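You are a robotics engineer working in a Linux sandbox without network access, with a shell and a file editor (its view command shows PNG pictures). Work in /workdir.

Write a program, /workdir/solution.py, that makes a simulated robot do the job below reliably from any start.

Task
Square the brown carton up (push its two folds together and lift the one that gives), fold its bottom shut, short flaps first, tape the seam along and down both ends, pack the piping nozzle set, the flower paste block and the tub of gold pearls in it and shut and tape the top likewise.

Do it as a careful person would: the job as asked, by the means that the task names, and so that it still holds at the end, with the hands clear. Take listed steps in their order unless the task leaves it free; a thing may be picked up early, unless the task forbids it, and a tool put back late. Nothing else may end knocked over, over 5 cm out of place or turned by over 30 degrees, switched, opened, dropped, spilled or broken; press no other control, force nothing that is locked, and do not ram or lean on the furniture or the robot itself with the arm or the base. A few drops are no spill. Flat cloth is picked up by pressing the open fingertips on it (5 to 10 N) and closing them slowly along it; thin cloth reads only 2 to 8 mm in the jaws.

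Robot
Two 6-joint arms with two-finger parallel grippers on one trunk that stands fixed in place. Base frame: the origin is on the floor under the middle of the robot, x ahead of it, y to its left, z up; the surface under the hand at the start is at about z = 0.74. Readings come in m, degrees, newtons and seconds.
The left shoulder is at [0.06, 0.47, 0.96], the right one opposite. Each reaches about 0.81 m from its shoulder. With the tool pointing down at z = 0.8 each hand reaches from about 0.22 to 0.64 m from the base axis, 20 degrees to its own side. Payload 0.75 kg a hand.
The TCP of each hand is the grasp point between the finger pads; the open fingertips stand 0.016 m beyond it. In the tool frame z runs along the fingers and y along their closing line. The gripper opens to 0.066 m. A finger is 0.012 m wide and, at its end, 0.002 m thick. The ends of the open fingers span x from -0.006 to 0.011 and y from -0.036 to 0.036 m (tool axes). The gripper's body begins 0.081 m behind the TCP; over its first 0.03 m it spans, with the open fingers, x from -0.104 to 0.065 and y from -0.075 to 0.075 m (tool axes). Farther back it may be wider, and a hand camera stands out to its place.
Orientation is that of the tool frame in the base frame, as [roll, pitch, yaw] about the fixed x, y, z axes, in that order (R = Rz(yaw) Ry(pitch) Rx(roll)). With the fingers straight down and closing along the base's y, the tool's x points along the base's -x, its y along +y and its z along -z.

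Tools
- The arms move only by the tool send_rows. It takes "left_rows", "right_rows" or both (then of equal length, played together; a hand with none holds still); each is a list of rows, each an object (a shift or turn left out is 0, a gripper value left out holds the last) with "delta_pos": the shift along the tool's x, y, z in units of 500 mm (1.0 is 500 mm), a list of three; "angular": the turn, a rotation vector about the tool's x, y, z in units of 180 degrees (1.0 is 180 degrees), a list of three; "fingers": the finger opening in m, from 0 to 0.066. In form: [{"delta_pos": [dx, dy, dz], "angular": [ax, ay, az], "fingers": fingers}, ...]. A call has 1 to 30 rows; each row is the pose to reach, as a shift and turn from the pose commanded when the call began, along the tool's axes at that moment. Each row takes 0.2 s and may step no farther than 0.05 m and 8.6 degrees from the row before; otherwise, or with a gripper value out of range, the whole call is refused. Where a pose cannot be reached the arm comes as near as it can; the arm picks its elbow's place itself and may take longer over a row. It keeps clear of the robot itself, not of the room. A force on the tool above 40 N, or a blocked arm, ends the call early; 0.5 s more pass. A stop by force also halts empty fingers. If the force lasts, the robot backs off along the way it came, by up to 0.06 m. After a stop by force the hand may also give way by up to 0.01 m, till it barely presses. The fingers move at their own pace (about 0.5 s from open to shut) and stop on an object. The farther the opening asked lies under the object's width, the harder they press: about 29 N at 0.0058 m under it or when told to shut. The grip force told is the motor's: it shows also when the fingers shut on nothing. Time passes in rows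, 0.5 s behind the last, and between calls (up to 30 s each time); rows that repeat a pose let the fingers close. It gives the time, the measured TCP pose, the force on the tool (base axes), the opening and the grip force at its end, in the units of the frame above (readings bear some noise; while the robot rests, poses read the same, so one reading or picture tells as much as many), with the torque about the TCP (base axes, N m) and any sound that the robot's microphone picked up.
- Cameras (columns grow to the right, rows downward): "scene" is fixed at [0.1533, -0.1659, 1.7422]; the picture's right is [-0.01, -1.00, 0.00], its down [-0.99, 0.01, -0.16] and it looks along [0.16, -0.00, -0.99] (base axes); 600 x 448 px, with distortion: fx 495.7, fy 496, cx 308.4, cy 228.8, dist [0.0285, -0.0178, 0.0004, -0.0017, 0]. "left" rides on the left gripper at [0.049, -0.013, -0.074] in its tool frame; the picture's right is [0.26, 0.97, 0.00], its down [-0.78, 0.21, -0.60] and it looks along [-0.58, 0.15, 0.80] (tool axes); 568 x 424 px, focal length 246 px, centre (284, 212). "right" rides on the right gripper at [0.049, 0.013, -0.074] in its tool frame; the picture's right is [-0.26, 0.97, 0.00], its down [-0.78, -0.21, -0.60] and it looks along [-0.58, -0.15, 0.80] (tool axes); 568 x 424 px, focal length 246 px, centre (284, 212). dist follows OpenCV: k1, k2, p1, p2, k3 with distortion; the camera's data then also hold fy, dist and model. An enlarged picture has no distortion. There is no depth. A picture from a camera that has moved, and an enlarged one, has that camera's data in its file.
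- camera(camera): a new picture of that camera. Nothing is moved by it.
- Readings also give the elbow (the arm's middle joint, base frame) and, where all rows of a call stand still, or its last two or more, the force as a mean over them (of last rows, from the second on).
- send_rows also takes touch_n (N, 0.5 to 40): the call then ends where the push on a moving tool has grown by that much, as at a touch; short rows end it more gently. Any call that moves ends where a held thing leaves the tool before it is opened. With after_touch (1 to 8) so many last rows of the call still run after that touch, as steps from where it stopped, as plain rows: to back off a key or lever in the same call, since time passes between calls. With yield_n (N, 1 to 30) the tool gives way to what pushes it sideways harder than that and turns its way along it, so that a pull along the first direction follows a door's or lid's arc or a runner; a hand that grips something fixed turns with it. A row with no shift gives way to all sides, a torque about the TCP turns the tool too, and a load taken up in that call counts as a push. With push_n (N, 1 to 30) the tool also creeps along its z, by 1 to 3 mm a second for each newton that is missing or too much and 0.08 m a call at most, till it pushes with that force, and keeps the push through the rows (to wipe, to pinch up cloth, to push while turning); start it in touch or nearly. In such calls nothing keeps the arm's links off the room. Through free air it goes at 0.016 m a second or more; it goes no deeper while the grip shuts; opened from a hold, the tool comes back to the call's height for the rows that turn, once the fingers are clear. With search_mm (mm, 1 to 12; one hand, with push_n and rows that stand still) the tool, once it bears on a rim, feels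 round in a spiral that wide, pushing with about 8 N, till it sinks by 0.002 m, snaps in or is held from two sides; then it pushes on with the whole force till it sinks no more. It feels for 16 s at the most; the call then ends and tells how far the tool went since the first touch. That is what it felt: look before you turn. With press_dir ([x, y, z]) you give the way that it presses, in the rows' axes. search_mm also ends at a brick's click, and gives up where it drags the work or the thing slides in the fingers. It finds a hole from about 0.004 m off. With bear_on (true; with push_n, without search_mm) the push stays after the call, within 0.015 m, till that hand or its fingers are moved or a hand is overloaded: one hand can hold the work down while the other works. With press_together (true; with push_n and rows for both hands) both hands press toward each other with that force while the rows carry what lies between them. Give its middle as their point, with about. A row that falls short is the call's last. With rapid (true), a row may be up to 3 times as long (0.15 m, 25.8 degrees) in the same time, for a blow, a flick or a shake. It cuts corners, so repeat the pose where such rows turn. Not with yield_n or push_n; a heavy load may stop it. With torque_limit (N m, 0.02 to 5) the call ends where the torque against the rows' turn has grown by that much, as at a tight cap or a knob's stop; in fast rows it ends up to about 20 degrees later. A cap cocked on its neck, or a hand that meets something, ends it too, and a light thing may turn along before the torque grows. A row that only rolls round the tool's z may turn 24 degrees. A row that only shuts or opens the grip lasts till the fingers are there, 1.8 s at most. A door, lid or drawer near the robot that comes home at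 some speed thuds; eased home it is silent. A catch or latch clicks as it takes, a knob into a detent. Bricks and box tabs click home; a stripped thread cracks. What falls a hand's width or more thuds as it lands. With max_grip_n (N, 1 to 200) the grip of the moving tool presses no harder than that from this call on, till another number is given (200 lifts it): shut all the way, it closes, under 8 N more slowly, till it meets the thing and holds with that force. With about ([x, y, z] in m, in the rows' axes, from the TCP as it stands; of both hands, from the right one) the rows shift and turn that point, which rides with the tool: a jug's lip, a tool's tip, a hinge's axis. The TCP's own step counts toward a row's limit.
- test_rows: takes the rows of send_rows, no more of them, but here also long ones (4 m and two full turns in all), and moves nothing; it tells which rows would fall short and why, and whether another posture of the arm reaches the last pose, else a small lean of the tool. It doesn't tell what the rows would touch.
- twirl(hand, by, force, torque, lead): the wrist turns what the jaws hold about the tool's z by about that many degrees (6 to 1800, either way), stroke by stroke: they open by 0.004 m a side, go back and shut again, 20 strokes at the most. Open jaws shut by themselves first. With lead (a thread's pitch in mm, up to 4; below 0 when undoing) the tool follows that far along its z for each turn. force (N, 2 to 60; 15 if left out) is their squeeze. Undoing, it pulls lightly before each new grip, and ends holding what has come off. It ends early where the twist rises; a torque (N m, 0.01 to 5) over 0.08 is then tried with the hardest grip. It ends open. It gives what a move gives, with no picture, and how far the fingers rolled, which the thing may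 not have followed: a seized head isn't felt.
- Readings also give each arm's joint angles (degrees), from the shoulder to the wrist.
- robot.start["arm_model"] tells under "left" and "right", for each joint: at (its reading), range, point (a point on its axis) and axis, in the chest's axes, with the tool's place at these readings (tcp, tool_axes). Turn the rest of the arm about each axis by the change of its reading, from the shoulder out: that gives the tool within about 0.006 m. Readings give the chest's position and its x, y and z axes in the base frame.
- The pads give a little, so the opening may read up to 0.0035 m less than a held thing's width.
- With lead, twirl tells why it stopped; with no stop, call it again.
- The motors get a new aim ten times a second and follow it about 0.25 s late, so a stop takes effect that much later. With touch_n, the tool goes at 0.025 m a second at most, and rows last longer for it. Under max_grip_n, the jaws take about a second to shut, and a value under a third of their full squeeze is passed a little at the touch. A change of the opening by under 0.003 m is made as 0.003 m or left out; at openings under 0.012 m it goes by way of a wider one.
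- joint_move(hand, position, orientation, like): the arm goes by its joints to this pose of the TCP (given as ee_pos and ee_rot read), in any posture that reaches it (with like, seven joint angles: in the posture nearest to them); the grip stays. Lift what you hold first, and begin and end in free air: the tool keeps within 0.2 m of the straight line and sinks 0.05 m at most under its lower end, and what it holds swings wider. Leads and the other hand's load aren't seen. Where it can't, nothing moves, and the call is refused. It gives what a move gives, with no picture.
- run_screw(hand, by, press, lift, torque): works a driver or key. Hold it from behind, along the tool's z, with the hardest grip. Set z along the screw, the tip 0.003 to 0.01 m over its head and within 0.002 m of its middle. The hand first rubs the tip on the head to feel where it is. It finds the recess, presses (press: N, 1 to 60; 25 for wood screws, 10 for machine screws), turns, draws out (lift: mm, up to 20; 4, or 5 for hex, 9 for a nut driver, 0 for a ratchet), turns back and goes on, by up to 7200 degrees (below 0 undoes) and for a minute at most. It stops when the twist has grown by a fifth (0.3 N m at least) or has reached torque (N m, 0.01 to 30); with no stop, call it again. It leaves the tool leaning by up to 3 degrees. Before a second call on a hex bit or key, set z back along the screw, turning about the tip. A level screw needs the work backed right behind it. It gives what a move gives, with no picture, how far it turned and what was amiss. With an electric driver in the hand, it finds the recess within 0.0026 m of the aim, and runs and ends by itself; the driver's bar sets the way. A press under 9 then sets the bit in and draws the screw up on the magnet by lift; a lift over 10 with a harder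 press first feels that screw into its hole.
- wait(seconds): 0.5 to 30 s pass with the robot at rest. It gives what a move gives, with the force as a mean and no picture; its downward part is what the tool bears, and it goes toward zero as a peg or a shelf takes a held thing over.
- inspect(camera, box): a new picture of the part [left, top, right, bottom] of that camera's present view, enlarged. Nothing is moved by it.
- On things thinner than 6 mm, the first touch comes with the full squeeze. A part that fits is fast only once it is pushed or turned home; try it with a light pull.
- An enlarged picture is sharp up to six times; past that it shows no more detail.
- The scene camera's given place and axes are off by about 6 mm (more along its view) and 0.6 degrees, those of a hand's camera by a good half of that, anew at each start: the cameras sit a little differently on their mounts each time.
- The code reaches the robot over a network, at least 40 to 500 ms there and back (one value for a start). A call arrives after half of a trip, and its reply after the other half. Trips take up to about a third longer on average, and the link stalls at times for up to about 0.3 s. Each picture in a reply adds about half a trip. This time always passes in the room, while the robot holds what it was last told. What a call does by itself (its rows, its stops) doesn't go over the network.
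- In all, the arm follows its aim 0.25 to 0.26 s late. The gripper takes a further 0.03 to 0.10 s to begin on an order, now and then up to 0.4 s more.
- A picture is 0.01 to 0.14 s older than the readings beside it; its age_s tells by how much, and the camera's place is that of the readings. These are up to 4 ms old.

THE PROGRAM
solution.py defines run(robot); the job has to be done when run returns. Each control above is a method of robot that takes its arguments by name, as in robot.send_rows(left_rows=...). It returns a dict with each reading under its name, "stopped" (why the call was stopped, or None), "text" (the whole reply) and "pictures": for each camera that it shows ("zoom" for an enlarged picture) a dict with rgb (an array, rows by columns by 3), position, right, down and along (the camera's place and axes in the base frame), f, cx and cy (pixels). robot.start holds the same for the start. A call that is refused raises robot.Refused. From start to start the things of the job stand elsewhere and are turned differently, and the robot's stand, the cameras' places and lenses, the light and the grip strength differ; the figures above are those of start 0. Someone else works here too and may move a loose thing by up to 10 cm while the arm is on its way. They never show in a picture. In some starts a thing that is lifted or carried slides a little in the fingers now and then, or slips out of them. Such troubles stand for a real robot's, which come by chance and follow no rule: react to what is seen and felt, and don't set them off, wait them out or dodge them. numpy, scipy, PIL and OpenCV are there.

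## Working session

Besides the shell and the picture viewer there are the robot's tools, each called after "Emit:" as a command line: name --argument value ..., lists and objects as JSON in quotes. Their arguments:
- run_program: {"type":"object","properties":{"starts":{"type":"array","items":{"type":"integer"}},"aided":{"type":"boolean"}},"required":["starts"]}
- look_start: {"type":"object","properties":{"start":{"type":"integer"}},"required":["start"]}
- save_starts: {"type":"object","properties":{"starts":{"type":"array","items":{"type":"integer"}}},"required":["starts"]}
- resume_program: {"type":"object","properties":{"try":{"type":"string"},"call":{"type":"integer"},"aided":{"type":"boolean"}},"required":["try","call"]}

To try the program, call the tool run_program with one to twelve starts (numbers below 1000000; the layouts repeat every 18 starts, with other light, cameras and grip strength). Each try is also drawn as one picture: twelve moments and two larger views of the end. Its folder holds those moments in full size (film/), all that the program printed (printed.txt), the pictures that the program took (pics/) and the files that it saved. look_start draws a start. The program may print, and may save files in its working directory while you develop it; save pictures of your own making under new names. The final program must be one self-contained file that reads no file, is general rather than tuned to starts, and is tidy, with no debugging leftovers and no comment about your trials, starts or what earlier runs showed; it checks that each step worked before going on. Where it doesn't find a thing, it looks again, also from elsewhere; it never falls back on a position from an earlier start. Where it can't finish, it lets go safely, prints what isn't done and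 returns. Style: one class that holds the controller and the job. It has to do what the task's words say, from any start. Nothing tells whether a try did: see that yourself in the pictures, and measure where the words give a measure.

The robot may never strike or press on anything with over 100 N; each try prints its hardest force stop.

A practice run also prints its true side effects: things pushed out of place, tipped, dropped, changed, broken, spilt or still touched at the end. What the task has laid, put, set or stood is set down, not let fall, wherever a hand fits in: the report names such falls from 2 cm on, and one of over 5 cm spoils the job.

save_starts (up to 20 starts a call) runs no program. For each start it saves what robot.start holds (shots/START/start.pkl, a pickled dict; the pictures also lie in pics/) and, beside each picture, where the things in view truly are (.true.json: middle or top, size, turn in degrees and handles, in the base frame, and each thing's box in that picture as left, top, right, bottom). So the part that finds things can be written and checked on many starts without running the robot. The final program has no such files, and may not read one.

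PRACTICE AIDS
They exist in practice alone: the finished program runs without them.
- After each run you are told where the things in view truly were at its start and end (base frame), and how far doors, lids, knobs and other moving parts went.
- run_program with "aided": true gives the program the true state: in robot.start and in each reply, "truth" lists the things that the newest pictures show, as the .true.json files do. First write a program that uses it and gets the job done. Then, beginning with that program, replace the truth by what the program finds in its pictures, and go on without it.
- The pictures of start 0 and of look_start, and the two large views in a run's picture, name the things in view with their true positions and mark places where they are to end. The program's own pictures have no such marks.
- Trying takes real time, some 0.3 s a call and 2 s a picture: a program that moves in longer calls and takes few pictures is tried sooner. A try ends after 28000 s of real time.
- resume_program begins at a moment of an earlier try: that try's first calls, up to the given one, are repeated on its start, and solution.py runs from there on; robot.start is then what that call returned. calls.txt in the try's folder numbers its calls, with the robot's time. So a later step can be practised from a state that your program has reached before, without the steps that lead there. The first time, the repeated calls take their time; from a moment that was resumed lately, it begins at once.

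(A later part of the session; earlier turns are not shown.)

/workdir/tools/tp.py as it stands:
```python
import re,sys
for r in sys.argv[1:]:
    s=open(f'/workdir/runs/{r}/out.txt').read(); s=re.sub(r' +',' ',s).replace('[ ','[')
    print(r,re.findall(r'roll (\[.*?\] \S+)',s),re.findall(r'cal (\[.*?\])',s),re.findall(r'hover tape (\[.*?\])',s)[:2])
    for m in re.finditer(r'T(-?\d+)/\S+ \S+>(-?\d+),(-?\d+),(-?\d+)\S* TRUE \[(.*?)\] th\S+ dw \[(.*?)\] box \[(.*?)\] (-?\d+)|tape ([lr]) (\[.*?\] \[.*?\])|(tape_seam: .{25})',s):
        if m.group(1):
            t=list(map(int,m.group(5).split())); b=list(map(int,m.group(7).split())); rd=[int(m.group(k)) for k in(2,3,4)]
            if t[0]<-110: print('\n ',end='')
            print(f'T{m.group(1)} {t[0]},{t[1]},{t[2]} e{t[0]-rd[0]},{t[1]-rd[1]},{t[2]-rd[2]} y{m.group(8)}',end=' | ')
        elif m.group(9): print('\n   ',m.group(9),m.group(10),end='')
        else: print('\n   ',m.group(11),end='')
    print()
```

```bash
cd /workdir && cat src/h_tape.py; cat tools/dev2.py x/all.py tools/mk2.py
```

```text
    # ------------------------------------------------------------ the tape

    def take_handle(self, slant):
        """Grips the handle of the gun. Returns the hand's goal on it."""
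        gun = self.hover("right", GUN, lambda place: shifted(gun_grasp(place, slant), 0.1 * Z)._replace(fingers=OPEN))
        hold = gun_grasp(gun, slant)
        self.go(right=[shifted(hold, 0.045 * Z)._replace(fingers=0.05), hold], step=0.015)
        self.grip("right", 0.0)
        self.check_handle()
        if self.home is None:
            self.home = gun
        return hold

    def check_handle(self):
        self.check_grip("right", 0.017, 0.029, "the tape gun's handle")

    def leave_handle(self, place):
        self.load["right"], self.way_down, self.places[GUN] = (0.0, ZERO), None, place
        self.grip("right", OPEN)
        self.go(right=Goal(self.want["right"].p + 0.1 * Z, self.want["right"].R))

    def drag_gun(self, to):
        """Slides the gun over the table by its handle."""
        self.take_handle(None)
        gun = self.places[GUN]
        self.go(right=[gun_grasp(gun + k * (to - gun), None) for k in (0.25, 0.5, 0.75, 1)], step=0.012, turn=4, rest=1)
        self.check_handle()
        self.leave_handle(to)

    def ready_gun(self):
        """Sees to it that the gun lies clear of the carton's place and where the hand can lift it."""
        gun = self.places[GUN]
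        to = vec(np.clip(gun[0], 0.455, 0.55), np.clip(gun[1], -0.58, -0.42), 0)
        while True:
            to[2] = bearing(outward("right", vec(*to[:2], 0))) + 22
            if leaflet_gap(self.places[LEAFLET], vec(*to[:2], GUN_LEVEL) + GUN_BODY @ spin(Z, to[2]).T) > 0.015:
                break
            to[1] -= 0.01
        if np.linalg.norm((to - gun)[:2]) > 0.015 or not -7 < gun[2] - to[2] < 20:
            self.drag_gun(to)

    def return_gun(self):
        """Leaves the gun where it was first taken."""
        for _ in range(3):
            off = self.hover("right", GUN, lambda place: shifted(gun_grasp(place, None), 0.1 * Z)._replace(fingers=OPEN)) - self.home
            if np.linalg.norm(off[:2]) < 0.015 and abs(off[2]) < 8:
                return
            self.drag_gun(self.home)
        raise Setback("the tape gun does not get back to its place")

    def take_gun(self):
        """Lifts the gun. Returns its place and axes in the tool's."""
        self.ready_gun()
        hold, gun = self.take_handle(35), self.places[GUN]
        held = hold.R.T @ (vec(*gun[:2], GUN_LEVEL) - hold.p), hold.R.T @ spin(Z, gun[2])
        self.load["right"] = GUN_LOAD
        self.way_down = [{"right": shifted(hold, by)} for by in (0.24 * Z - 0.04 * X, 0.03 * Z, -0.004 * Z)]
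        self.go(right=shifted(hold, 0.025 * Z), step=0.008, rest=2)
        self.check_handle()
        self.go(**self.way_down[0], step=0.02)
        self.check_handle()
        return held

    def gauge_gun(self, held, upright=False):
        """How the gun sits in the jaws now: by the hand's camera or, while it is upright, by the scene's."""
        p, R = self.pose("right")
        place, turn = p + R @ held[0], R @ held[1]
        if upright:
            found = fit_held(self.look("scene", place, 0.14), upright_pattern(), place, turn, vec(0.03, 0.08, 0.01, 0.003, 0.003, 0.008))
        else:
            found = fit_held(self.look("right"), held_pattern(), place, turn, vec(0.03, 0.09, 0.05, 0.007, 0.002, 0.006))
        self.note_gun(held, (R.T @ (found[0] - p), R.T @ found[1]), found[2])
        return (R.T @ (found[0] - p), R.T @ found[1]) if found[2] > 1.5 else held

    def put_gun(self, held):
        def over(held, up):
            R = spin(Z, gun[2]) @ held[1].T
            return Goal(vec(*gun[:2], GUN_LEVEL + up) - R @ held[0], R)

        gun = self.places[GUN]
        self.go(right=shifted(over(held, 0.22), -0.04 * X), by_joints=True)
        self.go(right=over(held, 0.07), step=0.02)
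        down = over(self.gauge_gun(held), 0)
        self.go(right=[shifted(down, 0.02 * Z), down, down._replace(force=-GUN_LOAD[0] * Z, at=GUN_LOAD[1])], step=0.009, rest=1)
        self.want["right"] = down
        self.leave_handle(gun)

    def hold_down(self, box, beside):
        """The left hand's press on the shut flaps: astride the seam, or beside it on the back flap."""
        if beside:
            return tip_goal(box.at(0.05, 0.056, 0.0545), axes(-Z - box.v * tand(38) - box.u * tand(20), box.u), 0.0, -14 * Z)
        return tip_goal(box.at(0.05, 0, 0.0545), axes(-Z - box.u * tand(30), box.u), OPEN, -14 * Z)

    def roller_goal(self, seat, along, up, tilt, push=0.0, press=0.0):
        """The hand's goal that has the gun's roller over the seam's line; seat: the roller's place and the gun's axes in the tool's."""
        box = self.box
        nose, back = box.u * sind(tilt) - Z * cosd(tilt), -box.u * cosd(tilt) - Z * sind(tilt)
        R = np.column_stack([nose, back, np.cross(nose, back)]) @ seat[1].T
        return tip_goal(box.at(along, 0, up), R, None, push * box.u - press * Z, seat[0])

    def sight_roll(self, held):
        """Corrects the gun's place in the hand by where the scene's camera sees its roll, while the roller is on the flaps."""
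        p, R = self.pose("right")
        place, turn = p + R @ held[0], R @ held[1]
        start = place + (self.box.centre[2] + ROLLING - (place + turn @ ROLLER)[2]) * Z
        view = self.look("scene", start, 0.12)
        seen, seen_turn, quality = fit_held(view, roll_pattern(unit((view.p - start) @ turn)), start, turn,
                                            vec(0.015, 0.015, 0.015, 0.008, 0.008, 0.012))
        off = level(seen + seen_turn @ ROLLER - place - turn @ ROLLER)
        self.note_roll(off, quality)
        return (held[0] + off @ R, held[1]) if quality > 0.8 and np.linalg.norm(off) < 0.035 else held

    def run_tape(self, held):
        """Rolls tape up the right wall, along the seam and down the left wall, and cuts it there."""
        def seat():
            """A push on a wall twists the handle in the jaws, and spreads them."""
            R = held[1] @ spin(Z, sense * np.clip(4500 * (self.opening("right") - shut), 0, 10))
            return held[0] + held[1] @ GUN_GRIP + R @ (ROLLER - GUN_GRIP), R

        def roller(*where):
            return shifted(self.roller_goal(seat(), *where), aside * box.v)

        def roll(*where, step=0.007, turn=5):
            """Steers for the seam. Returns where the roller has got to, along it and above the carton's middle."""
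            nonlocal aside
            self.go(right=roller(*where), step=step, turn=turn)
            p, R = self.pose("right")
            along, across, up = np.array([box.u, box.v, Z]) @ (p + R @ seat()[0] - box.centre)
            aside = np.clip(aside - 0.3 * across, -0.012, 0.012)
            self.gunshow(where, box, seat())
            return along, up

        def touch(along, up, tilt, way):
            """Feels along a way for the carton. Returns how far that was."""
            return self.feel(way, 0.06, right=roller(along, up, tilt))["right"]

        box, wall, top = self.box, HALF_LENGTH + CARD + 0.012, ROLLING
        sense, shut, aside = 0, self.opening("right"), 0.0
        self.go(right=roller(-0.14, 0.085, 24), by_joints=True, turn=6, rest=1)
        self.check_handle()
        held = self.gauge_gun(self.gauge_gun(held), upright=True)
        shut = self.opening("right")
        lean = next((tilt for tilt in (30, 26, 22, 18) if stretch("right", *roller(-wall - 0.01, 0.05, tilt)[:2]) < 0.57), 15)
        self.go(right=[roller(-wall - 0.022, 0.04, lean - 2), roller(-wall - 0.02, 0.004, lean)], step=0.015)

        first, sense = touch(-wall - 0.016, 0.004, lean, box.u) - wall - 0.016, 1
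        for push in (3, 4.5, 5.5):
            along, up = roll(first, 0.004, lean, push)
        climb = [along]
        for aim in np.arange(0.018, top + 0.04, 0.008):
            along, up = roll(first, aim, lean, 5.5 if up < top - 0.034 else 3.5)
            if along > np.median(climb) + 0.011:
                break
            climb.append(along)
        else:
            raise Setback("the roller does not get over the edge")
        along, sense = np.clip(along, np.median(climb) + 0.03, np.median(climb) + 0.04), 0
        up = max(up, top + 0.008)
        top = up - touch(along, up, lean - 2, -Z)
        along, top = roll(along + 0.002, top, lean - 3, 1.5, 5)
        self.expect(top > LONG_HINGE - 0.004, "the roller slid off the edge")
        along, top = roll(along + 0.004, top, lean - 6, 2, 8)
        along, top = roll(-0.04, top, 8, 1.5, 8)
        roll(-0.04, top, 8, 0, 8)

        beside = self.hold_down(box, True)
        self.go(left=[Goal(self.want["left"].p + 0.02 * Z, self.want["left"].R), shifted(beside._replace(force=ZERO), 0.025 * Z)], step=0.02)
        self.go(left=beside, step=0.01)
        for along, tilt in ((-0.025, -12), (-0.012, -34), (0, -55)):
            top = roll(along, top, tilt, 0.5, 7.5)[1]
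        held = self.sight_roll(held)
        for along in (0.025, 0.045, 0.065):
            top = roll(along, top, -55, 0.5, 7)[1]
        for aim in np.r_[0.08, np.arange(0.092, 0.165, 0.006)]:
            along, up = roll(aim, top - np.clip(aim - 0.112, 0, 0.016), -55, 0, 5.5)
            if up < top - 0.013:
                break
        else:
            raise Setback("the roller does not get over the far edge")

        along = roll(along, top - 0.024, -55)[0]
        last, sense = along - touch(along, top - 0.024, -55, -box.u), -1
        for down, push in ((0.026, -3), (0.026, -4.5), (0.026, -5.5), (0.038, -5.5), (0.05, -5.5), (0.064, -5.5)):
            roll(last, top - down, -55, push)
        self.heard = ""
        for tilt in (-45, -38, -31, -24):
            roll(last, top - 0.064, tilt, -4.5, turn=3)
            if "snap" in self.heard:
                break
        sense = 0
        self.go(right=[roller(0.145, 0.01, -30), roller(0.15, 0.1, -25), roller(0.05, 0.15, -15), roller(-0.1, 0.15, 5)], step=0.022)
        return held

    def check_tape(self):
        """Looks at each end of the carton with a hand's camera."""
        box, bare = self.box, []
        for hand, aside, roll in (("left", 0.0, 25), ("right", -0.06, 230)):
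            m = SIDE[hand]
            camera, target = box.at(0.245 * m, aside, 0.17), box.at(0.09 * m, 0, 0.045)
            R = axes(target - camera, axes(target - camera, -Z) @ heading(roll)) @ spin(Y, 17)
            self.go(**{hand: Goal(camera - R @ vec(0.049, 0, -0.074), R, OPEN)}, by_joints=True, rest=1)
            view = self.look(hand)
            seam = [box.at(m * along, 0, LONG_HINGE + CARD) for along in np.arange(0, 0.1, 0.012)]
            end = [box.at(m * (HALF_LENGTH + CARD), 0, up) for up in (0.042, 0.034, 0.026, 0.018)]
            self.note_tape(hand, tape_contrast(view, np.array(seam), box.v), tape_contrast(view, end[0] - np.outer(np.arange(8) * 0.008, Z), box.v))
            bare.append(np.sum(tape_contrast(view, np.array(seam + end), box.v) < 0.12))
        self.view_carton(*HANDS)
        self.expect(max(bare) < 2, "the tape does not cover the seam and both ends")

    def lift_off(self):
        """Takes the left hand off the shut flaps."""
        if self.want["left"].force.any():
            p, R = self.pose("left")
            self.go(left=[Goal(p + 0.03 * Z, R), Goal(p + 0.08 * Z + 0.03 * self.box.v, R)])
        self.view_carton(*HANDS)

    def tape_seam(self):
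        if self.opening("left") < OPEN / 2 or not self.want["left"].force.any():
            self.lift_off()
            self.press_shut()
        self.view_carton("right")
        self.put_gun(self.run_tape(self.take_gun()))
        self.lift_off()
        self.check_tape()

    def seal(self):
        """Shuts the carton's upper end and tapes it."""
        self.attempt(self.shut, tries=4)
        self.mark("shut")
        self.attempt(self.tape_seam, hands=["right"])

import pickle, sys
np.set_printoptions(precision=4,suppress=True,linewidth=220)
def mm(a): return np.round(np.asarray(a)*1e3).astype(int)
import builtins
_OUT=[]
def print(*a,end='\n',**k):
    _OUT.append(' '.join(map(str,a))+end)
    if Dev.last and Dev.last.dry: builtins.print(*a,end=end)
class Dev(CartonJob):
    last=None
    def __init__(s,robot,state=None):
        Dev.last=s
        s.truth={}; s.seen=[]; s.n=0; s.log=[]; s.dry=robot.__class__.__name__=='F'
        super().__init__(robot)
        if state: s.__dict__.update({k:v for k,v in state.items() if k not in('dry',)}); s.want={h:Goal(*g) for h,g in s.want.items()}; s.revive()
        s.eat(robot.start)
    def revive(s):
        for k,v in list(s.__dict__.items()):
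            if isinstance(v,dict) and '__nt' in v: s.__dict__[k]=globals()[v['__nt']](*v['v'])
    def eat(s,r):
        for t in r.get('truth',[]) or []: s.truth[t['name'].replace('brown carton ','')]=t
        if r.get('pictures'): s.seen=[t['name'].replace('brown carton ','') for t in r.get('truth',[]) or []]
    def call(s,name,**kw):
        r=super().call(name,**kw); s.n+=1; s.eat(r)
        if 'left_ee_pos' in r and name not in('camera','inspect'):
            s.log.append((s.n,name,dict(s.sent),{k:v for k,v in r.items() if k not in('pictures','text','truth')},{h:tuple(g) for h,g in s.want.items()},{h:d.copy() for h,d in s.drag.items()}))
            if name=='joint_move' and s.n>2: print('tie',kw['hand'][0],end=' ')
            extra=[l for l in r['text'].split('\n') if l and not l.startswith(('stops so far','stopped','clock','left_','right_','chest','left joints allow','right joints allow'))]
            if extra: print('!'+' '.join(extra).replace('heard: ','')[:110],end=' ')
            if r['stopped']: print('  STOP',s.n,r['stopped'][11:70])
        elif name in('camera','inspect'): s.log.append((s.n,name,kw,r.get('truth'),{k:v for k,v in s.now.items() if k not in('pictures','text','truth')}))
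        return r
    def mark(s,name):
        name='%d%s'%(s.stage,name)
        d={k:({'__nt':type(v).__name__,'v':tuple(v)} if hasattr(v,'_fields') else v) for k,v in s.__dict__.items() if k not in('robot','now','log','scene')}; d['scene']={'__nt':'View','v':tuple(s.scene._replace(rgb=np.zeros(s.scene.rgb.shape[:2]+(0,),np.uint8)))}; d['want']={h:tuple(g) for h,g in s.want.items()}
        pickle.dump(d,open(f'state_{name}.pkl','wb')); print('MARK',name,s.n,'t%.0f'%s.now['clock']); s.dump()
    def dump(s): pickle.dump(s.log,open('log.pkl','wb')); open('out.txt','w').write(''.join(_OUT))
    def rep(s,*hs):
        for h in hs:
            p,R=s.pose(h); g=s.want[h]
            print(f"{s.n} {h[0].upper()} p{mm(p)} e{mm(p-g.p)} a{np.round(np.degrees(R@turn_between(g.R,R)))} F{np.round(s.now[h+'_contact_force']).astype(int)} o{s.opening(h)*1e3:.1f} q{np.round(np.degrees(s.joints(h))).astype(int)}")
    def note(s,what,*hs):
        if s.verbose: print(s.n,what,*[f"{h[0].upper()}e{mm(s.pose(h)[0]-s.want[h].p)}o{s.opening(h)*1e3:.0f}" for h in hs])
    verbose=True; gunshots=((5.5,0),(2,8),(0.5,7),(-5.5,0),(-4.5,0)); stage=0
    def show(s,w,span):
        if s.dry or not s.truth: return
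        s.pic(); t=s.truth.get('brown carton',{'centre':[0,0,0]}); print(s.n,w,'sh',s.shear(),'t',t.get('tilt'),'y',t.get('yaw'),'c',mm(t['centre']),s.flapstr(),'d',mm(span-np.linalg.norm(s.tip('left')-s.tip('right'))) if span else '',*[f"{h[0].upper()}e{mm(s.pose(h)[0]-s.want[h].p)}" for h in HANDS])
    def trace(s,angle,r,d,lead):
        if s.verbose: print(f'{angle:.0f}/r{r*1e3:.0f}/d{d*1e3:.0f}/l{np.linalg.norm(lead)*1e3:.0f}',end=' ')
    def tcarton(s,guess):
        C,u,a,w,th=s.boxf(); u=unit(level(u)); return Carton(C,u*np.sign(u@guess.u),guess.flaps,th)
    def find_carton(s,guess):
        if s.dry: return guess
        b=CartonJob.find_carton(s,guess)
        try: t=s.tcarton(guess); print(s.n,'box',mm(b.centre[:2]),'g%.0f'%(bearing(b.u)-90),'err',mm(b.centre-t.centre),'%.1f'%wrap(bearing(b.u)-bearing(t.u)),'sh%.0f/%.0f'%(b.shear,t.shear),np.round(b.flaps).astype(int),'s%.2f'%s.share,s.flapstr())
        except Exception as e: print(s.n,'box',mm(b.centre[:2]),'no truth')
        return b
    def find_tube(s,guess):
        if s.dry: return np.r_[guess[:3],87 if s.squared else 2]
        x=CartonJob.find_tube(s,guess)
        try: e=np.round((x-np.r_[s.tflat(),s.shear()])*[1e3,1e3,1,1])
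        except Exception: e='?'
        print(s.n,'tube',np.round(x*[1e3,1e3,1,1]),'err',e,'s%.2f'%s.share); return x
    squared=False
    def square(s,l): CartonJob.square(s,l); s.squared=True
    def slide_flat(s,f,t): CartonJob.slide_flat(s,f,t); s.slid=t
    def find_flat(s): return (s.slid,None) if s.dry else CartonJob.find_flat(s)
    def calibrate(s):
        if s.dry: return s.tflat()
        f=CartonJob.calibrate(s)
        try: print(s.n,'cal',np.round((f-s.tflat())*[1e3,1e3,1]))
        except Exception: pass
        return f
    def tplace(s,n):
        t=s.truth[{GUN:'red tape gun',LEAFLET:'carton leaflet'}.get(n,n)]; c=vec(*t['centre'])
        c=c+{GUN:spin(Z,t['yaw'])@vec(.0365,.0105,0),LEAFLET:-0.0965*heading(t['yaw']+90)}.get(n,ZERO); return np.r_[c[:2],t['yaw']]
    def seek(s,n,closely=False):
        if s.dry: s.places[n]=s.tplace(n)
        else: CartonJob.seek(s,n,closely)
    def sight_roll(s,held): return held if s.dry else CartonJob.sight_roll(s,held)
    def note_roll(s,off,q): print(s.n,'roll',mm([off@s.box.u,off@s.box.v]),'%.1f'%q,end=' ')
    def hover(s,h,n,above):
        if not s.dry: return CartonJob.hover(s,h,n,above)
        s.go(**{h:above(s.places[n])},by_joints=True); return s.places[n]
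    def confirm(s,*a):
        if not s.dry: CartonJob.confirm(s,*a)
    def gauge_gun(s,held,upright=False): return held if s.dry else CartonJob.gauge_gun(s,held,upright)
    def note_found(s,w,n,p,q):
        try: e=p-s.tplace(n); e[2]=0 if n==TUB else wrap(e[2],180); e=np.round(e*[1e3,1e3,1]).astype(int)
        except Exception: e='?'
        print(s.n,w,n[:4],e,'%.1f'%q)
    def note_confirm(s,d,a,b): print(s.n,'conf',np.round(d*[1e3,1e3,1]).astype(int),'%.2f %.2f'%(a,b))
    def note_tape(s,h,a,b): print(s.n,'tape',h[0],np.round(np.nan_to_num(a,nan=-.1)*10).astype(int),np.round(np.nan_to_num(b,nan=-.1)*10).astype(int))
    def note_glide(s,a,b): print('%.1f/%.1f'%(a*1e3,b*1e3),end=' ')
    def feel(s,way,reach,**g):
        if s.dry: s.go(**{h:shifted(x,0.012*way) for h,x in g.items()}); return {h:0.012 for h in g}
        r=CartonJob.feel(s,way,reach,**g); print(s.n,'felt',*[mm(x) for x in r.values()],end=' '); return r
    def note_span(s,d): print(s.n,'span',mm(d))
    def note_gun(s,a,b,q): print(s.n,'held',np.round(np.degrees(turn_between(a[1],b[1]))),mm(a[1].T@(b[0]+b[1]@ROLLER-a[0]-a[1]@ROLLER)),'%.1f'%q)
    def tgunpose(s,R0):
        t=s.truth['red tape gun']; c=vec(*t['centre']); h=vec(*t['handles'][0])
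        def res(w):
            Rg=Rotation.from_rotvec(w).as_matrix()@R0; x=Rg[:,0]; a=np.radians(t['yaw'])
            return np.r_[(c+Rg@vec(-0.094,-0.017,0)-h)/0.0005,(np.degrees(np.arccos(Rg[2,2]))-t['tilt'])/0.4,(x[0]*np.sin(a)-x[1]*np.cos(a))/0.008,w/0.08]
        w=least_squares(res,np.zeros(3)).x; Rg=Rotation.from_rotvec(w).as_matrix()@R0; return c+Rg@vec(.0365,.0105,0),Rg,w
    gk=None
    def gunshow(s,w,box,seat):
        if s.dry: return
        w=tuple(w)+(0,0)[len(w)-3:]; p,R=s.pose('right'); M=np.array([box.u,box.v,Z]); rd=mm(M@(p+R@seat[0]-box.centre)); key=(round(w[2]),w[3],w[4])
        if key!=s.gk: print('\n',s.n,'T%d/%g/%g'%key,end=' ')
        print('%d,%d>%d,%d,%d'%(*mm(w[:2]),*rd)+('o%.1f'%(s.opening('right')*1e3) if key[1] else ''),end=' ')
        new=key!=s.gk; s.gk=key
        if not s.truth or not new or key[1:] not in s.gunshots or key==(-55,-4.5,0): return
        s.pic(); s.pic('right') if 'red tape gun' not in s.seen else 0; c,Rg,w=s.tgunpose(R@seat[1])
        try: t=s.tcarton(box); tc=mm(M@(t.centre-box.centre)),round(wrap(bearing(t.u)-bearing(box.u)))
        except Exception: t,tc=box,''
        print('TRUE',mm(np.array([t.u,t.v,Z])@(c+Rg@ROLLER-t.centre)),'th%.0f'%np.degrees(np.arctan2(Rg[:,0]@box.u,-Rg[2,0])),'dw',np.round(np.degrees(Rg.T@w)).astype(int),'box',*tc,end=' ')
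    def flapstr(s):
        return ' '.join(''.join(w[0] for w in k.split()[:2]).upper()+'%.0f'%s.truth[k]['now'] for k in sorted(s.seen) if 'flap' in k and abs(s.truth[k]['now'])>2.5)
    def opening(s,h):
        o=CartonJob.opening(s,h); f=s.want[h].force
        return 0.0218+(0.0022 if f@s.box.u<-4 else 0.0012 if f@s.box.u>4 else 0) if s.dry and h=='right' and s.load[h][0]>3 else o
    def expect(s,*a):
        if not s.dry: CartonJob.expect(s,*a)
    def pose(s,h):
        if not(getattr(s,'dry',0) and hasattr(s,'want') and 'trim' in s.__dict__): return CartonJob.pose(s,h)
        g=s.want[h]
        if h=='right' and s.load[h][0]>3:
            M=np.array([s.box.u,s.box.v,Z]); x=M@(g.p+g.R@g.at-s.box.centre); d=vec(.1205,.087,.0665)-np.abs(x)
            if d.min()>0 and x[2]>-0.03: k=0 if d[0]<d[2] else 2; return g.p+M[k]*np.sign(x[k])*d[k],g.R
        return g.p,g.R
    def tflat(s):
        if s.dry and 'brown carton' not in s.truth:
            t=s.truth['inside']; u=heading(t['yaw']+180); return np.r_[(vec(*t['top'])+0.045*np.cross(u,Z))[:2],bearing(u)]
        t=s.truth['brown carton']; return np.r_[t['centre'][:2],wrap(t['yaw']+180)]
    def shear(s):
        T=s.truth; return next((T[k]['now'] if k!='back wall' else 180-T[k]['now'] for k in('left wall','right wall','back wall') if k in s.seen),-1)
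    def pic(s,cam='scene',box=None):
        if box is None: return s.call('camera',camera=cam)['pictures'][cam]
        return s.call('inspect',camera=cam,box=[int(b) for b in box])['pictures']['zoom']
    def zoom(s,p,half=0.2):
        if not hasattr(s,'cam0'): s.cam0={k:v for k,v in (s.robot.start.get('pictures',{}).get('scene') or s.pic()).items() if k!='rgb'}
        c=s.cam0; d=np.array(p)-c['position']; z=d@c['along']; u=c['f']*(d@c['right'])/z+c['cx']; v=c['f']*(d@c['down'])/z+c['cy']; w=c['f']*half/z
        return s.pic('scene',[max(0,u-w*4/3),max(0,v-w),min(599,u+w*4/3),min(447,v+w)])
    def tr(s,items=False):
        o=[]
        for k in s.seen:
            t=s.truth[k]
            if 'now' in t and (abs(t['now'])<0.5 or k in('back wall','right wall') and 'left wall' in s.seen): continue
            if 'now' in t: o.append(''.join(w[0] for w in k.split()).upper().rstrip('F')+f"={t['now']:.0f}" if 'flap' in k else f"{k[0].upper()}W={t['now']:.0f}")
            elif k in('brown carton','red tape gun') or items and k in ITEMN: o.append(f"{k[-3:]}{mm(t['centre'])}y{t['yaw']:.0f}t{t['tilt']:.0f}")
        print('   T',' '.join(sorted(o)))
    def boxf(s):
        T={k:s.truth[k] for k in s.seen}
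        a=-unit(sum(vec(*T[k]['axis']) for k in T if k.endswith('wall')))
        u=unit(sum(g*vec(*T[k]['axis']) for k,g in(('front bottom flap',1),('back bottom flap',-1),('front top flap',-1),('back top flap',1)) if k in T))
        u=unit(u-a*(u@a)); w=np.cross(a,u)
        th=T['left wall']['now'] if 'left wall' in T else T['right wall']['now'] if 'right wall' in T else 180-T['back wall']['now']
        return vec(*T['brown carton']['centre'])+0.00175*w+0.075*(-cosd(th)*u+sind(th)*w),u,a,w,th
    def tbox(s,guess):
        s.pic(); s.tr()
        if s.dry: return guess
        C,u=s.boxf()[:2]; u=unit(level(u)); return Carton(C,u*np.sign(u@guess.u))
    def job(s,first=None,last=99):
        for k,(what,step) in enumerate(s.steps()):
            if k<(s.stage if first is None else first) or k>last: continue
            s.stage=k; step(); s.stage=k+1; s.mark('')
ITEMN=('piping nozzle set','flower paste block','tub of gold pearls')
def U(g): return heading(g+90)
def run(robot):
    b=Dev(robot,STATE); b.job(); b.rest(*HANDS)
import sys,base64,glob
# mk2.py exp.py [state.pkl]
src=''.join(open(f).read() for f in sorted(glob.glob('/workdir/src/[a-y]_*.py')))+open('/workdir/tools/dev2.py').read()
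st='None'
if len(sys.argv)>2: st='pickle.loads(__import__("base64").b64decode(%r))'%base64.b64encode(open(sys.argv[2],'rb').read())
src+='\nSTATE='+st+'\n'+open(sys.argv[1]).read()
src+='''
_run=run
def run(robot):
    try: _run(robot)
    except Exception as e:
        if robot.__class__.__name__=='F': raise
        import traceback; print('FAIL',repr(e)[:150],[f'{f.name}:{f.lineno}' for f in traceback.extract_tb(e.__traceback__)[2:]][-5:]); builtins.print(_OUT[-1])
    finally:
        if Dev.last: Dev.last.dump()
'''
open('/workdir/solution.py','w').write(src)
```

```bash
cd /workdir && cat src/e_items.py src/i_turn.py; sed -n '/^def fit_carton/,/^def /p' src/b_vision.py; cat tools/frontf.py
```

```text
    # ------------------------------------------------------------ the three things

    def check_item(self, name):
        self.check_grip("left", ITEMS[name][1] - 0.007, ITEMS[name][1] + 0.005, f"the {name}")

    def pick(self, name, grasp):
        """Takes a thing up, a little way; grasp(place) is the hand's goal on it. Returns that goal."""
        def above(place):
            hold = grasp(place)
            return shifted(hold, 0.03 * Z - 0.05 * hold.R[:, 2])

        hold = grasp(self.hover("left", name, above))
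        self.go(left=[shifted(hold, 0.03 * Z), hold], step=0.012)
        self.grip("left", 0.0)
        self.check_item(name)
        self.load["left"], hold = (ITEMS[name][3], ZERO), hold._replace(fingers=None)
        self.way_down = [{"left": shifted(hold, up * Z)} for up in (0.2, 0.02, 0)]
        self.go(left=shifted(hold, 0.02 * Z), step=0.007, rest=2)
        self.check_item(name)
        return hold

    def release(self, name):
        self.check_item(name)
        self.load["left"], self.way_down = (0.0, ZERO), None
        self.grip("left", OPEN)

    def park(self, name):
        """Sets a thing aside on a free place, its length along y."""
        def grasp_at(point, along, lean, tilt=0):
            return Goal(point, axes(-Z, along) @ spin(Y, lean) @ spin(X, tilt), OPEN)

        def grasps(place):
            ways = [heading(place[2] + a) for a in range(0, 360, 30 if name == TUB else 180)]
            options = []
            for along, lean, tilt, raised in product(ways, (0, 12, -12, 25, -25, 35, -35, 43, -43), (0, 7, -7, 12, -12), (0, 0.005)):
                hold = grasp_at(vec(*place[:2], height + raised), along, lean, tilt)
                if workable("left", hold, 0.008):
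                    for way in (Y, -Y):
                        down = grasp_at(vec(*free, height + raised), way, lean)._replace(fingers=None)
                        roll = inverse("left", *hold[:2])[5], inverse("left", *down[:2])[5]
                        if workable("left", down):
                            options.append((abs(lean) / 12 + abs(tilt) / 4 + raised / 0.004 + abs(roll[0] - roll[1]) / 2 + abs(roll[0]) / 4, hold, down))
            if not options:
                self.seek(name, closely=True)
                raise Setback(f"the {name} is out of reach")
            return min(options, key=lambda o: o[0])[1:]

        height, others = TABLE + ITEMS[name][2] - 0.002, [self.places[other][:2] for other in ITEMS if other != name]
        free = max(self.parking, key=lambda spot: min(0.085, *(np.linalg.norm(spot - other) for other in others)))
        hold = self.pick(name, lambda place: grasps(place)[0])
        down = grasps(self.places[name])[1]
        self.go(left=shifted(hold, 0.08 * Z), step=0.02)
        self.go(left=shifted(down, 0.08 * Z), by_joints=True, step=0.025)
        self.go(left=shifted(down, 0.02 * Z), step=0.02)
        self.go(left=shifted(down, -0.002 * Z), step=0.008)
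        self.release(name)
        self.places[name] = np.r_[free, 90]
        self.go(left=shifted(down, 0.1 * Z))

    def pack(self, name, side):
        """Sets a thing down in the carton: in the middle (side 0), or towards one end, tilted to keep the gripper off that wall."""
        _, width, height, _ = ITEMS[name]
        grasp = Goal(vec(-0.012 * abs(side), 0, height - 0.002), axes(-Z, X) @ spin(Y, -22))

        def hand(foot, R, fingers=None):
            return Goal(foot + R @ grasp.p, R @ grasp.R, fingers)

        def on_table(place):
            return hand(vec(*place[:2], TABLE), spin(Z, 90 if name == TUB else place[2] % 180), OPEN)

        def handy(place):
            return workable("left", on_table(place)) and (name == TUB or abs(place[2] % 180 - 90) < 40)

        def checked(place):
            self.expect(handy(place), f"the {name} lies awkwardly")
            return on_table(place)

        def inside(up, share):
            R, edge = spin(box.v, 24 * side * share) @ axes(Z, box.v), side * width / 2
            pivot = box.at(0.062 * side * share - edge, -0.018 if side else -0.03, up - LONG_HINGE + CARD)
            return hand(pivot + R @ (edge * Y), R)

        if not handy(self.places[name]):
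            self.park(name)
        box = self.view_carton("left")
        hold = self.pick(name, checked)
        self.go(left=shifted(hold, 0.2 * Z), step=0.02)
        self.confirm_carton()
        self.check_item(name)
        way_in = [shifted(inside(0.2, 0), 0.01 * box.v), inside(0.12, 0), inside(0.07, 0.1), inside(0.035, 0.65), inside(0.012, 1)]
        self.go(left=way_in[0], step=0.025, rest=1)
        self.settle("left")
        self.go(left=way_in[1:], step=0.012, turn=4, rest=1)
        self.go(left=inside(-0.001, 1), step=0.005)
        self.release(name)
        self.go(left=way_in[::-1], step=0.018)

    # ------------------------------------------------------------ moving the carton

    def on_walls(self, box, height, gap=0.002, force=0.0, tilts=(0, 0), roll=0, fingers=None, swing=0):
        """Both hands' fingertips at this height on the middles of the long walls."""
        return {h: tip_goal(level(box.centre) + height * Z + s * (HALF_WIDTH + CARD + gap) * box.v,
                            spin(Z, swing) @ axes(-s * box.v * cosd(tilt) - Z * sind(tilt), spin(box.v, roll) @ box.u),
                            fingers, -s * force * box.v)
                for (h, s), tilt in zip(SIDE.items(), tilts)}

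    def check_between(self):
        span = np.linalg.norm(self.tip("left") - self.tip("right"))
        self.note_span(span)
        self.expect(span > 0.135, "the carton is not between the hands")

    def carry(self, to):
        """Takes the carton, bottom up, between the fingertips and sets it down elsewhere."""
        def hands(box, up, gap, force=0.0):
            return self.on_walls(box._replace(centre=box.at(0.012 + gap / 2, 0, 0)), box.centre[2] + up, gap, force, (42, 58), fingers=0.0, swing=7)

        box = self.box
        self.go(**hands(box, 0.1, 0.06), by_joints=True)
        self.confirm_carton()
        self.go_through([hands(box, 0.033, 0.04), hands(box, 0.033, 0.012)])
        self.go(**hands(box, 0.033, 0.002, 7), step=0.006)
        self.box = to
        self.go_through([hands(box, 0.048, 0.002, 7), hands(to, 0.048, 0.002, 7), hands(to, 0.031, 0.002, 7)], step=0.012, turn=4)
        self.go_through([hands(to, 0.031, 0.002), hands(to, 0.033, 0.04), hands(to, 0.06, 0.09)], step=0.015)

    def turn_over(self):
        """Lifts the carton between the fingertips, rolls it end over end and stands it on its bottom."""
        grasp, aloft, spot = TABLE + 0.1, TABLE + 0.178, self.spot("turning")
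        landed = TABLE + (ON_FLAPS - grasp) + (ON_BOTTOM - TABLE)
        box = self.view_carton(*HANDS)
        if box.centre[2] == ON_BOTTOM:
            return
        for _ in range(2):
            if np.linalg.norm(box.centre - spot.centre) < 0.025 and box.u @ spot.u > cosd(12):
                break
            self.carry(spot)
            box = self.box = self.find_carton(spot)
        self.go(**self.on_walls(box, grasp + 0.01, 0.035, fingers=0.03), step=0.02)
        self.confirm_carton()
        self.go(**self.on_walls(box, grasp, 0.012), step=0.02)
        self.settle(*HANDS)
        self.go(**self.on_walls(box, grasp, force=8), step=0.006)
        self.check_between()
        self.go(**self.on_walls(box, aloft, force=8), step=0.015)
        self.check_between()
        self.go_through([self.on_walls(box, aloft, force=8, roll=roll) for roll in range(10, 181, 10)], turn=5)
        self.check_between()
        self.box = Carton(level(box.centre) + ON_BOTTOM * Z, box.u)
        self.go(**self.on_walls(box, landed + 0.02, 0.005, 8, (15, 15), 180), step=0.015)
        self.go(**self.on_walls(box, landed - 0.004, 0.005, 8, (15, 15), 180), step=0.006)
        self.go_through([self.on_walls(box, height, gap, 0, (tilt, tilt), 180) for height, gap, tilt in (
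            (landed - 0.002, 0.006, 15), (landed + 0.005, 0.04, 20), (landed + 0.15, 0.08, 35))], step=0.018)
        self.view_carton(*HANDS)

    def carry_open(self, to, pinches, angles):
        """Pinches both long flaps, bends them through these angles and carries the open carton by them."""
        def hands(box, angle, up=0.0):
            return {pinch.hand: shifted(self.pinch_pose(box, pinch, angle), up * Z) for pinch in pinches}

        box = self.view_carton(*HANDS)
        self.pinch(*pinches)
        self.go_through([hands(box, angle) for angle in angles], step=0.012, turn=5)
        self.box = to.folded(FRONT, 0.45 * angles[-1]).folded(BACK, 0.45 * angles[-1])
        self.go_through([hands(box, angles[-1], 0.014), hands(to, angles[-1], 0.014), hands(to, angles[-1])], step=0.014, turn=4)
        for h in HANDS:
            self.check_pinch(h)
        self.let_go(*HANDS)
def fit_carton(view, guess):
    """The standing carton that fits the picture best, and the share of its outline that was confirmed."""
    def carton(x):
        return Carton(vec(x[0], x[1], guess.centre[2]), heading(x[2]), tuple(x[4:]), x[3])

    def shape(x):
        return carton(x).blocks()

    start = rough_place(view, shape, np.r_[guess.centre[:2], bearing(guess.u), guess.shear, guess.flaps], range(-24, 25, 6))
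    x, _, share = fit_outline(view, shape, start, vec(0.02, 0.02, 5, 2, 1, 1, 1, 1), (20, 10, 5, 3), 2.5)
    return carton(x), share


def tape_contrast(view, points, across):
exec(open('/workdir/tools/env2.py').read())
import re
def est(h,l,E):
    q=np.radians(np.delete(l[3][h+'_joint angles'],2)); qc=inverse(h,*l[2][h],q); J=jacobian(h,q); tau=(qc-q)*STIFFNESS-SAG*own_weight(h,q)
    return np.linalg.lstsq(J[:3].T/np.sqrt(FRICTION+.3)[:,None],tau/np.sqrt(FRICTION+.3),rcond=None)[0]
for run in sys.argv[1:]:
    s=open(f'/workdir/runs/{run}/out.txt').read(); L={l[0]:l for l in loadlog(run) if l[1]=='send_rows'}
    for m in re.finditer(r'(\d+) box \[.*\] g(\d+) .* s\d\.\d\d ([^\n]*)\n((?:-?\d+/r\d+/d-?\d+/l\d+ )+)',s):
        st=m.group(4).split(); d=[int(x.split('/')[2][1:]) for x in st]; a=[int(x.split('/')[0]) for x in st]
        if max(a)>100 or min(d)>-6: continue
        n=int(m.group(1))+2; v=np.cross(heading(int(m.group(2))+90),Z)
        print(run[:3],run[9:],n,re.sub(r'\w+90 ?','',m.group(3)),end=': ')
        for k,x in enumerate(a[:11]):
            if k and x<a[k-1]-20 or n+k not in L: break
            F=est('right',L[n+k],0); print('%d(%d,%d|%d)'%(x,F@v,-F[2],np.linalg.norm(L[n+k][3]['right_contact_force'])),end=' ')
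        print()
```

```bash
cd /workdir && python3 tools/tp.py 059_start0 059_start7 | cut -c1-260; cat tools/o.sh; tools/o.sh 059_start0 390 | cut -c1-420 | head -50
```

```text
059_start0 ['[1 -12] 1.7'] ['[-1. -6. -1.]'] ['[-12 -8 -2]', '[-10 -10 -2]']

 T30 -120,-6,3 e9,-4,3 y0 | T24 -55,-2,64 e17,0,5 y0 | T-55 16,0,63 e-11,-2,12 y0 | T-55 124,-18,15 e14,-15,-7 y4 | T-45 129,-22,-19 e22,-21,-9 y4 | 
    l [4 5 5 5 5 5 4 4 4] [12 12 11 11 0 0 0 0]
    r [6 6 6 6 6 6 6 6 6] [23 19 16 14 13 13 13 0]
059_start7 ['[1 -3] 1.3'] ['[-1. 4. 0.]'] ['[2 2 1]']

 T30 -120,-3,7 e1,-1,4 y0 | T24 -59,-1,64 e8,1,7 y0 | T-55 15,3,63 e-12,1,14 y0 | T-55 124,-13,12 e6,-11,-2 y0 | T-45 126,-28,-17 e21,-27,-6 y2 | 
    l [3 3 3 3 3 3 3 3 2] [17 20 20 20 0 0 0 0]
    r [4 4 4 4 4 4 4 4 4] [11 12 13 13 15 15 10 0]
#!/bin/bash
# o.sh run [from_regex] [to_regex] : compact out.txt
f=/workdir/runs/$1/out.txt
sed -n "/${2:-.}/,/${3:-NEVERMATCH}/p" $f | tr '\n' '|' | sed 's/  */ /g; s/\[ /[/g; s/ \]/]/g; s/| /|/g; s/\. / /g; s/\.\]/]/g' | fold -w 4000; echo
```

```bash
cd /workdir && tools/o.sh 059_start7 'MARK 5 ' | cut -c1-3000; echo; tools/o.sh 059_start7 'MARK 2 ' 'MARK 2shut' | cut -c1-2500; grep -n "self.box" src/f_square.py
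```

```text
MARK 5 395 t694|397 box [355 50] g49 err [-4 3 2] 0.8 sh89/91 [-4 9 -12 0] s0.90 BB90 BT-13 FB90 FT-14 LB90 RB90|399 conf [0 0 0] 0.79 0.68|407 box [353 -73] g48 err [-1 3 2] 0.7 sh88/91 [-1 1 -2 1] s0.82 BB90 BT-3 FB90 LB90 RB90|409 conf [0 0 0] 0.66 0.67|413 box [354 -73] g48 err [-1 2 2] 0.5 sh88/91 [-1 5 -2 1] s0.71 BB90 BT-3 FB90 LB90 RB90|-1/r60/d-1/l4 14/r59/d-1/l6 29/r62/d-0/l8 43/r60/d-0/l12 57/r60/d-0/l13 73/r59/d-0/l12 88/r55/d-0/l9 102/r51/d0/l12 120/r48/d0/l9 135/r48/d0/l5 137/r47/d4/l11 138/r45/d10/l17 139/r46/d10/l24 431 box [343 -63] g50 err [-3 3 2] 0.8 sh88/91 [-1 84 -2 0] s0.92 BB90 BT-3 FB90 LB90 RB90 RT80|433 conf [0 0 1] 0.88 0.83|439 box [344 -65] g50 err [-1 2 2] 0.7 sh89/91 [0 84 0 1] s0.78 BB90 FB90 LB90 RB90 RT80|-2/r59/d1/l3 7/r59/d1/l10 13/r59/d1/l20 29/r61/d0/l19 46/r63/d0/l13 62/r61/d0/l7 78/r59/d0/l4 95/r57/d0/l4 109/r53/d0/l9 123/r50/d0/l11 136/r48/d1/l14 145/r46/d1/l19 145/r45/d1/l26 147/r46/d1/l32 458 box [348 -64] g52 err [-2 3 2] 0.6 sh89/91 [-2 84 -1 89] s0.84 BB90 FB90 LB90 LT84 RB90 RT80|-5/r58/d0/l3 5/r57/d-4/l7 10/r57/d-11/l8 19/r58/d-14/l7 27/r58/d-15/l5 30/r58/d-16/l12 shut: the front flap does not go down|!thud 471 box [321 -111] g35 err [0 1 1] 0.3 sh91/89 [8 70 -2 70] s0.95 BB90 BT-3 FB90 FT5 LB90 LT83 RT79|473 conf [0 -1 0] 0.87 0.94|477 box [325 -106] g35 err [3 6 2] 0.4 sh89/89 [8 70 3 70] s0.71 BB90 BT-3 FB90 FT8 LB90 LT83 RB90 RT79|68/r58/d0/l2 84/r56/d-0/l2 98/r52/d-0/l5 115/r49/d-0/l7 129/r46/d0/l6 135/r45/d4/l9 135/r46/d7/l16 137/r44/d9/l23 490 box [318 -101] g38 err [2 9 2] 0.7 sh87/89 [8 83 3 70] s0.70 BB90 BT-3 FB90 FT8 LB90 LT83 RB90 RT80|492 conf [-2 -5 3] 0.57 0.73|498 box [314 -106] g37 err [-2 2 1] 0.9 sh91/89 [8 83 3 70] s0.92 BB90 FB90 FT6 LB90 LT83 RB90 RT80|71/r59/d0/l3 87/r55/d0/l2 101/r53/d0/l2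 116/r51/d0/l4 129/r49/d0/l8 146/r45/d0/l8 146/r45/d0/l13 147/r45/d0/l19 147/r46/d0/l26 512 box [314 -107] g37 err [-2 3 1] 0.9 sh91/89 [7 83 3 89] s0.90 BB90 FB90 FT6 LB90 LT84 RB90 RT80|6/r59/d0/l1 19/r58/d-2/l3 24/r56/d-12/l5 28/r57/d-14/l14 30/r57/d-16/l24 shut: the front flap does not go down|524 box [347 -85] g37 err [-2 3 1] 0.6 sh91/89 [9 70 -1 70] s0.95 BB90 FT7 LB90 LT84 RB90 RT80|526 conf [0 0 0] 0.96 0.96|530 box [346 -84] g38 err [-3 4 1] 0.8 sh89/89 [9 70 -1 70] s0.91 BB90 FB90 FT9 LB90 LT84 RB90 RT80|69/r58/d0/l2 85/r57/d0/l1 99/r53/d0/l4 114/r47/d0/l7 128/r46/d1/l8 135/r46/d2/l11 135/r46/d5/l18 135/r46/d12/l23 543 box [339 -79] g40 err [-4 4 1] 0.8 sh88/89 [9 82 -1 70] s0.94 BB90 FB90 FT8 LB90 LT84 RB90 RT80|545 conf [2 -3 2] 0.67 0.84|551 box [340 -82] g39 err [-2 3 1] 0.5 sh91/89 [8 82 0 70] s0.90 BB90 FB90 FT7 LB90 LT84 RB90 RT80|71/r58/d0/l4 86/r55/d1/l2 101/r55/d1/l2 114/r50/d0/l5 129/r50/d0/l9 143/r45/d0/l11 146/r44/d0/l15 147/r44/d0/l21 146/r45/d0/l27 565 box [341 -82] g40 err [-2 3 1] 0.7 sh91/89 [8 82 0 89] s0.96 BB90 FB90 FT7 LB90 LT84 RB90 RT80|5/r58/d0/l3 16/r58/d-3/l6 24/r58/d-10/l4 27/r58/d-15/l13 30/r58/d-15/l23 shut: the front flap does not go down|577 box [
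19 39/r43/d1/l26 44/r38/d1/l32 45/r37/d1/l38 47/r37/d1/l41 shut: the back flap does not go down|FAIL Setback('the back flap does not go down') ['seal_top:1897', 'seal:1780', 'attempt:1059', 'shut:1549', 'fold_long:1522']|

MARK 2 124 t236|126 box [352 -79] g48 err [-1 3 0] 0.8 sh86/86 [-2 1 -5 0] s0.74 BB-6|128 conf [0 0 0] 0.92 0.92|136 box [353 -77] g50 err [-2 3 0] 1.1 sh86/87 [-3 22 -5 0] s0.86 BB-6 LB22|138 conf [0 0 0] 0.87 0.86|142 box [351 -75] g50 err [-2 5 -1] 0.2 sh84/87 [-5 26 -4 -1] s0.86 BB-6 LB22|25/r60/d0/l2 37/r59/d-1/l4 45/r59/d-5/l8 54/r58/d-9/l13 68/r56/d-10/l13 93/r54/d-6/l6 108/r51/d-0/l11 118/r50/d5/l15 126/r50/d7/l16 132/r49/d10/l17 137/r48/d13/l19 153/r52/d8/l9 159 box [345 -68] g50 err [-2 3 0] 0.8 sh91/92 [-4 93 -9 0] s0.94 BB-9 LB87|161 conf [1 0 0] 0.95 0.94|167 box [346 -69] g51 err [-2 3 -1] 1.1 sh91/91 [-3 93 -8 0] s0.81 BB-8 LB87|-4/r57/d-0/l3 4/r58/d-0/l10 10/r59/d-0/l20 21/r59/d-0/l24 39/r62/d-1/l21 52/r62/d-0/l15 69/r60/d-0/l8 83/r59/d-0/l5 102/r55/d-0/l4 113/r53/d-0/l10 130/r49/d0/l11 144/r46/d1/l12 152/r45/d1/l14 185 box [350 -68] g50 err [-1 4 -1] 0.2 sh92/92 [-4 93 -7 92] s0.73 BB-9 LB87 RB88|-6/r59/d1/l3 4/r60/d-6/l2 11/r57/d-11/l4 22/r57/d-11/l4 33/r56/d-11/l4 46/r56/d-4/l9 61/r50/d-3/l11 76/r48/d-3/l13 93/r47/d-5/l11 -10/r45/d-0/l2 -6/r46/d-0/l11 1/r48/d-0/l18 16/r48/d-0/l17 26/r50/d-0/l21 31/r47/d-1/l25 35/r45/d-0/l31 37/r41/d-0/l37 40/r40/d-0/l42 48/r41/d-1/l41 56/r42/d-1/l37 63/r43/d-1/l32 77/r43/d-0/l24 89/r42/d-0/l19 214 box [361 -74] g59 err [0 6 0] -0.8 sh92/90 [90 90 90 90] s0.89 BB90 FB90 FT3 LB90 RB90|MARK 2shut 215 t394|
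119:        if self.box is not None:
120:            box, share = fit_carton(self.look("scene", self.box.centre, 0.22), self.box)
122:                self.box = box
137:        self.box = self.spot("bottom")
138:        self.stand_up(self.tube, self.box)
```

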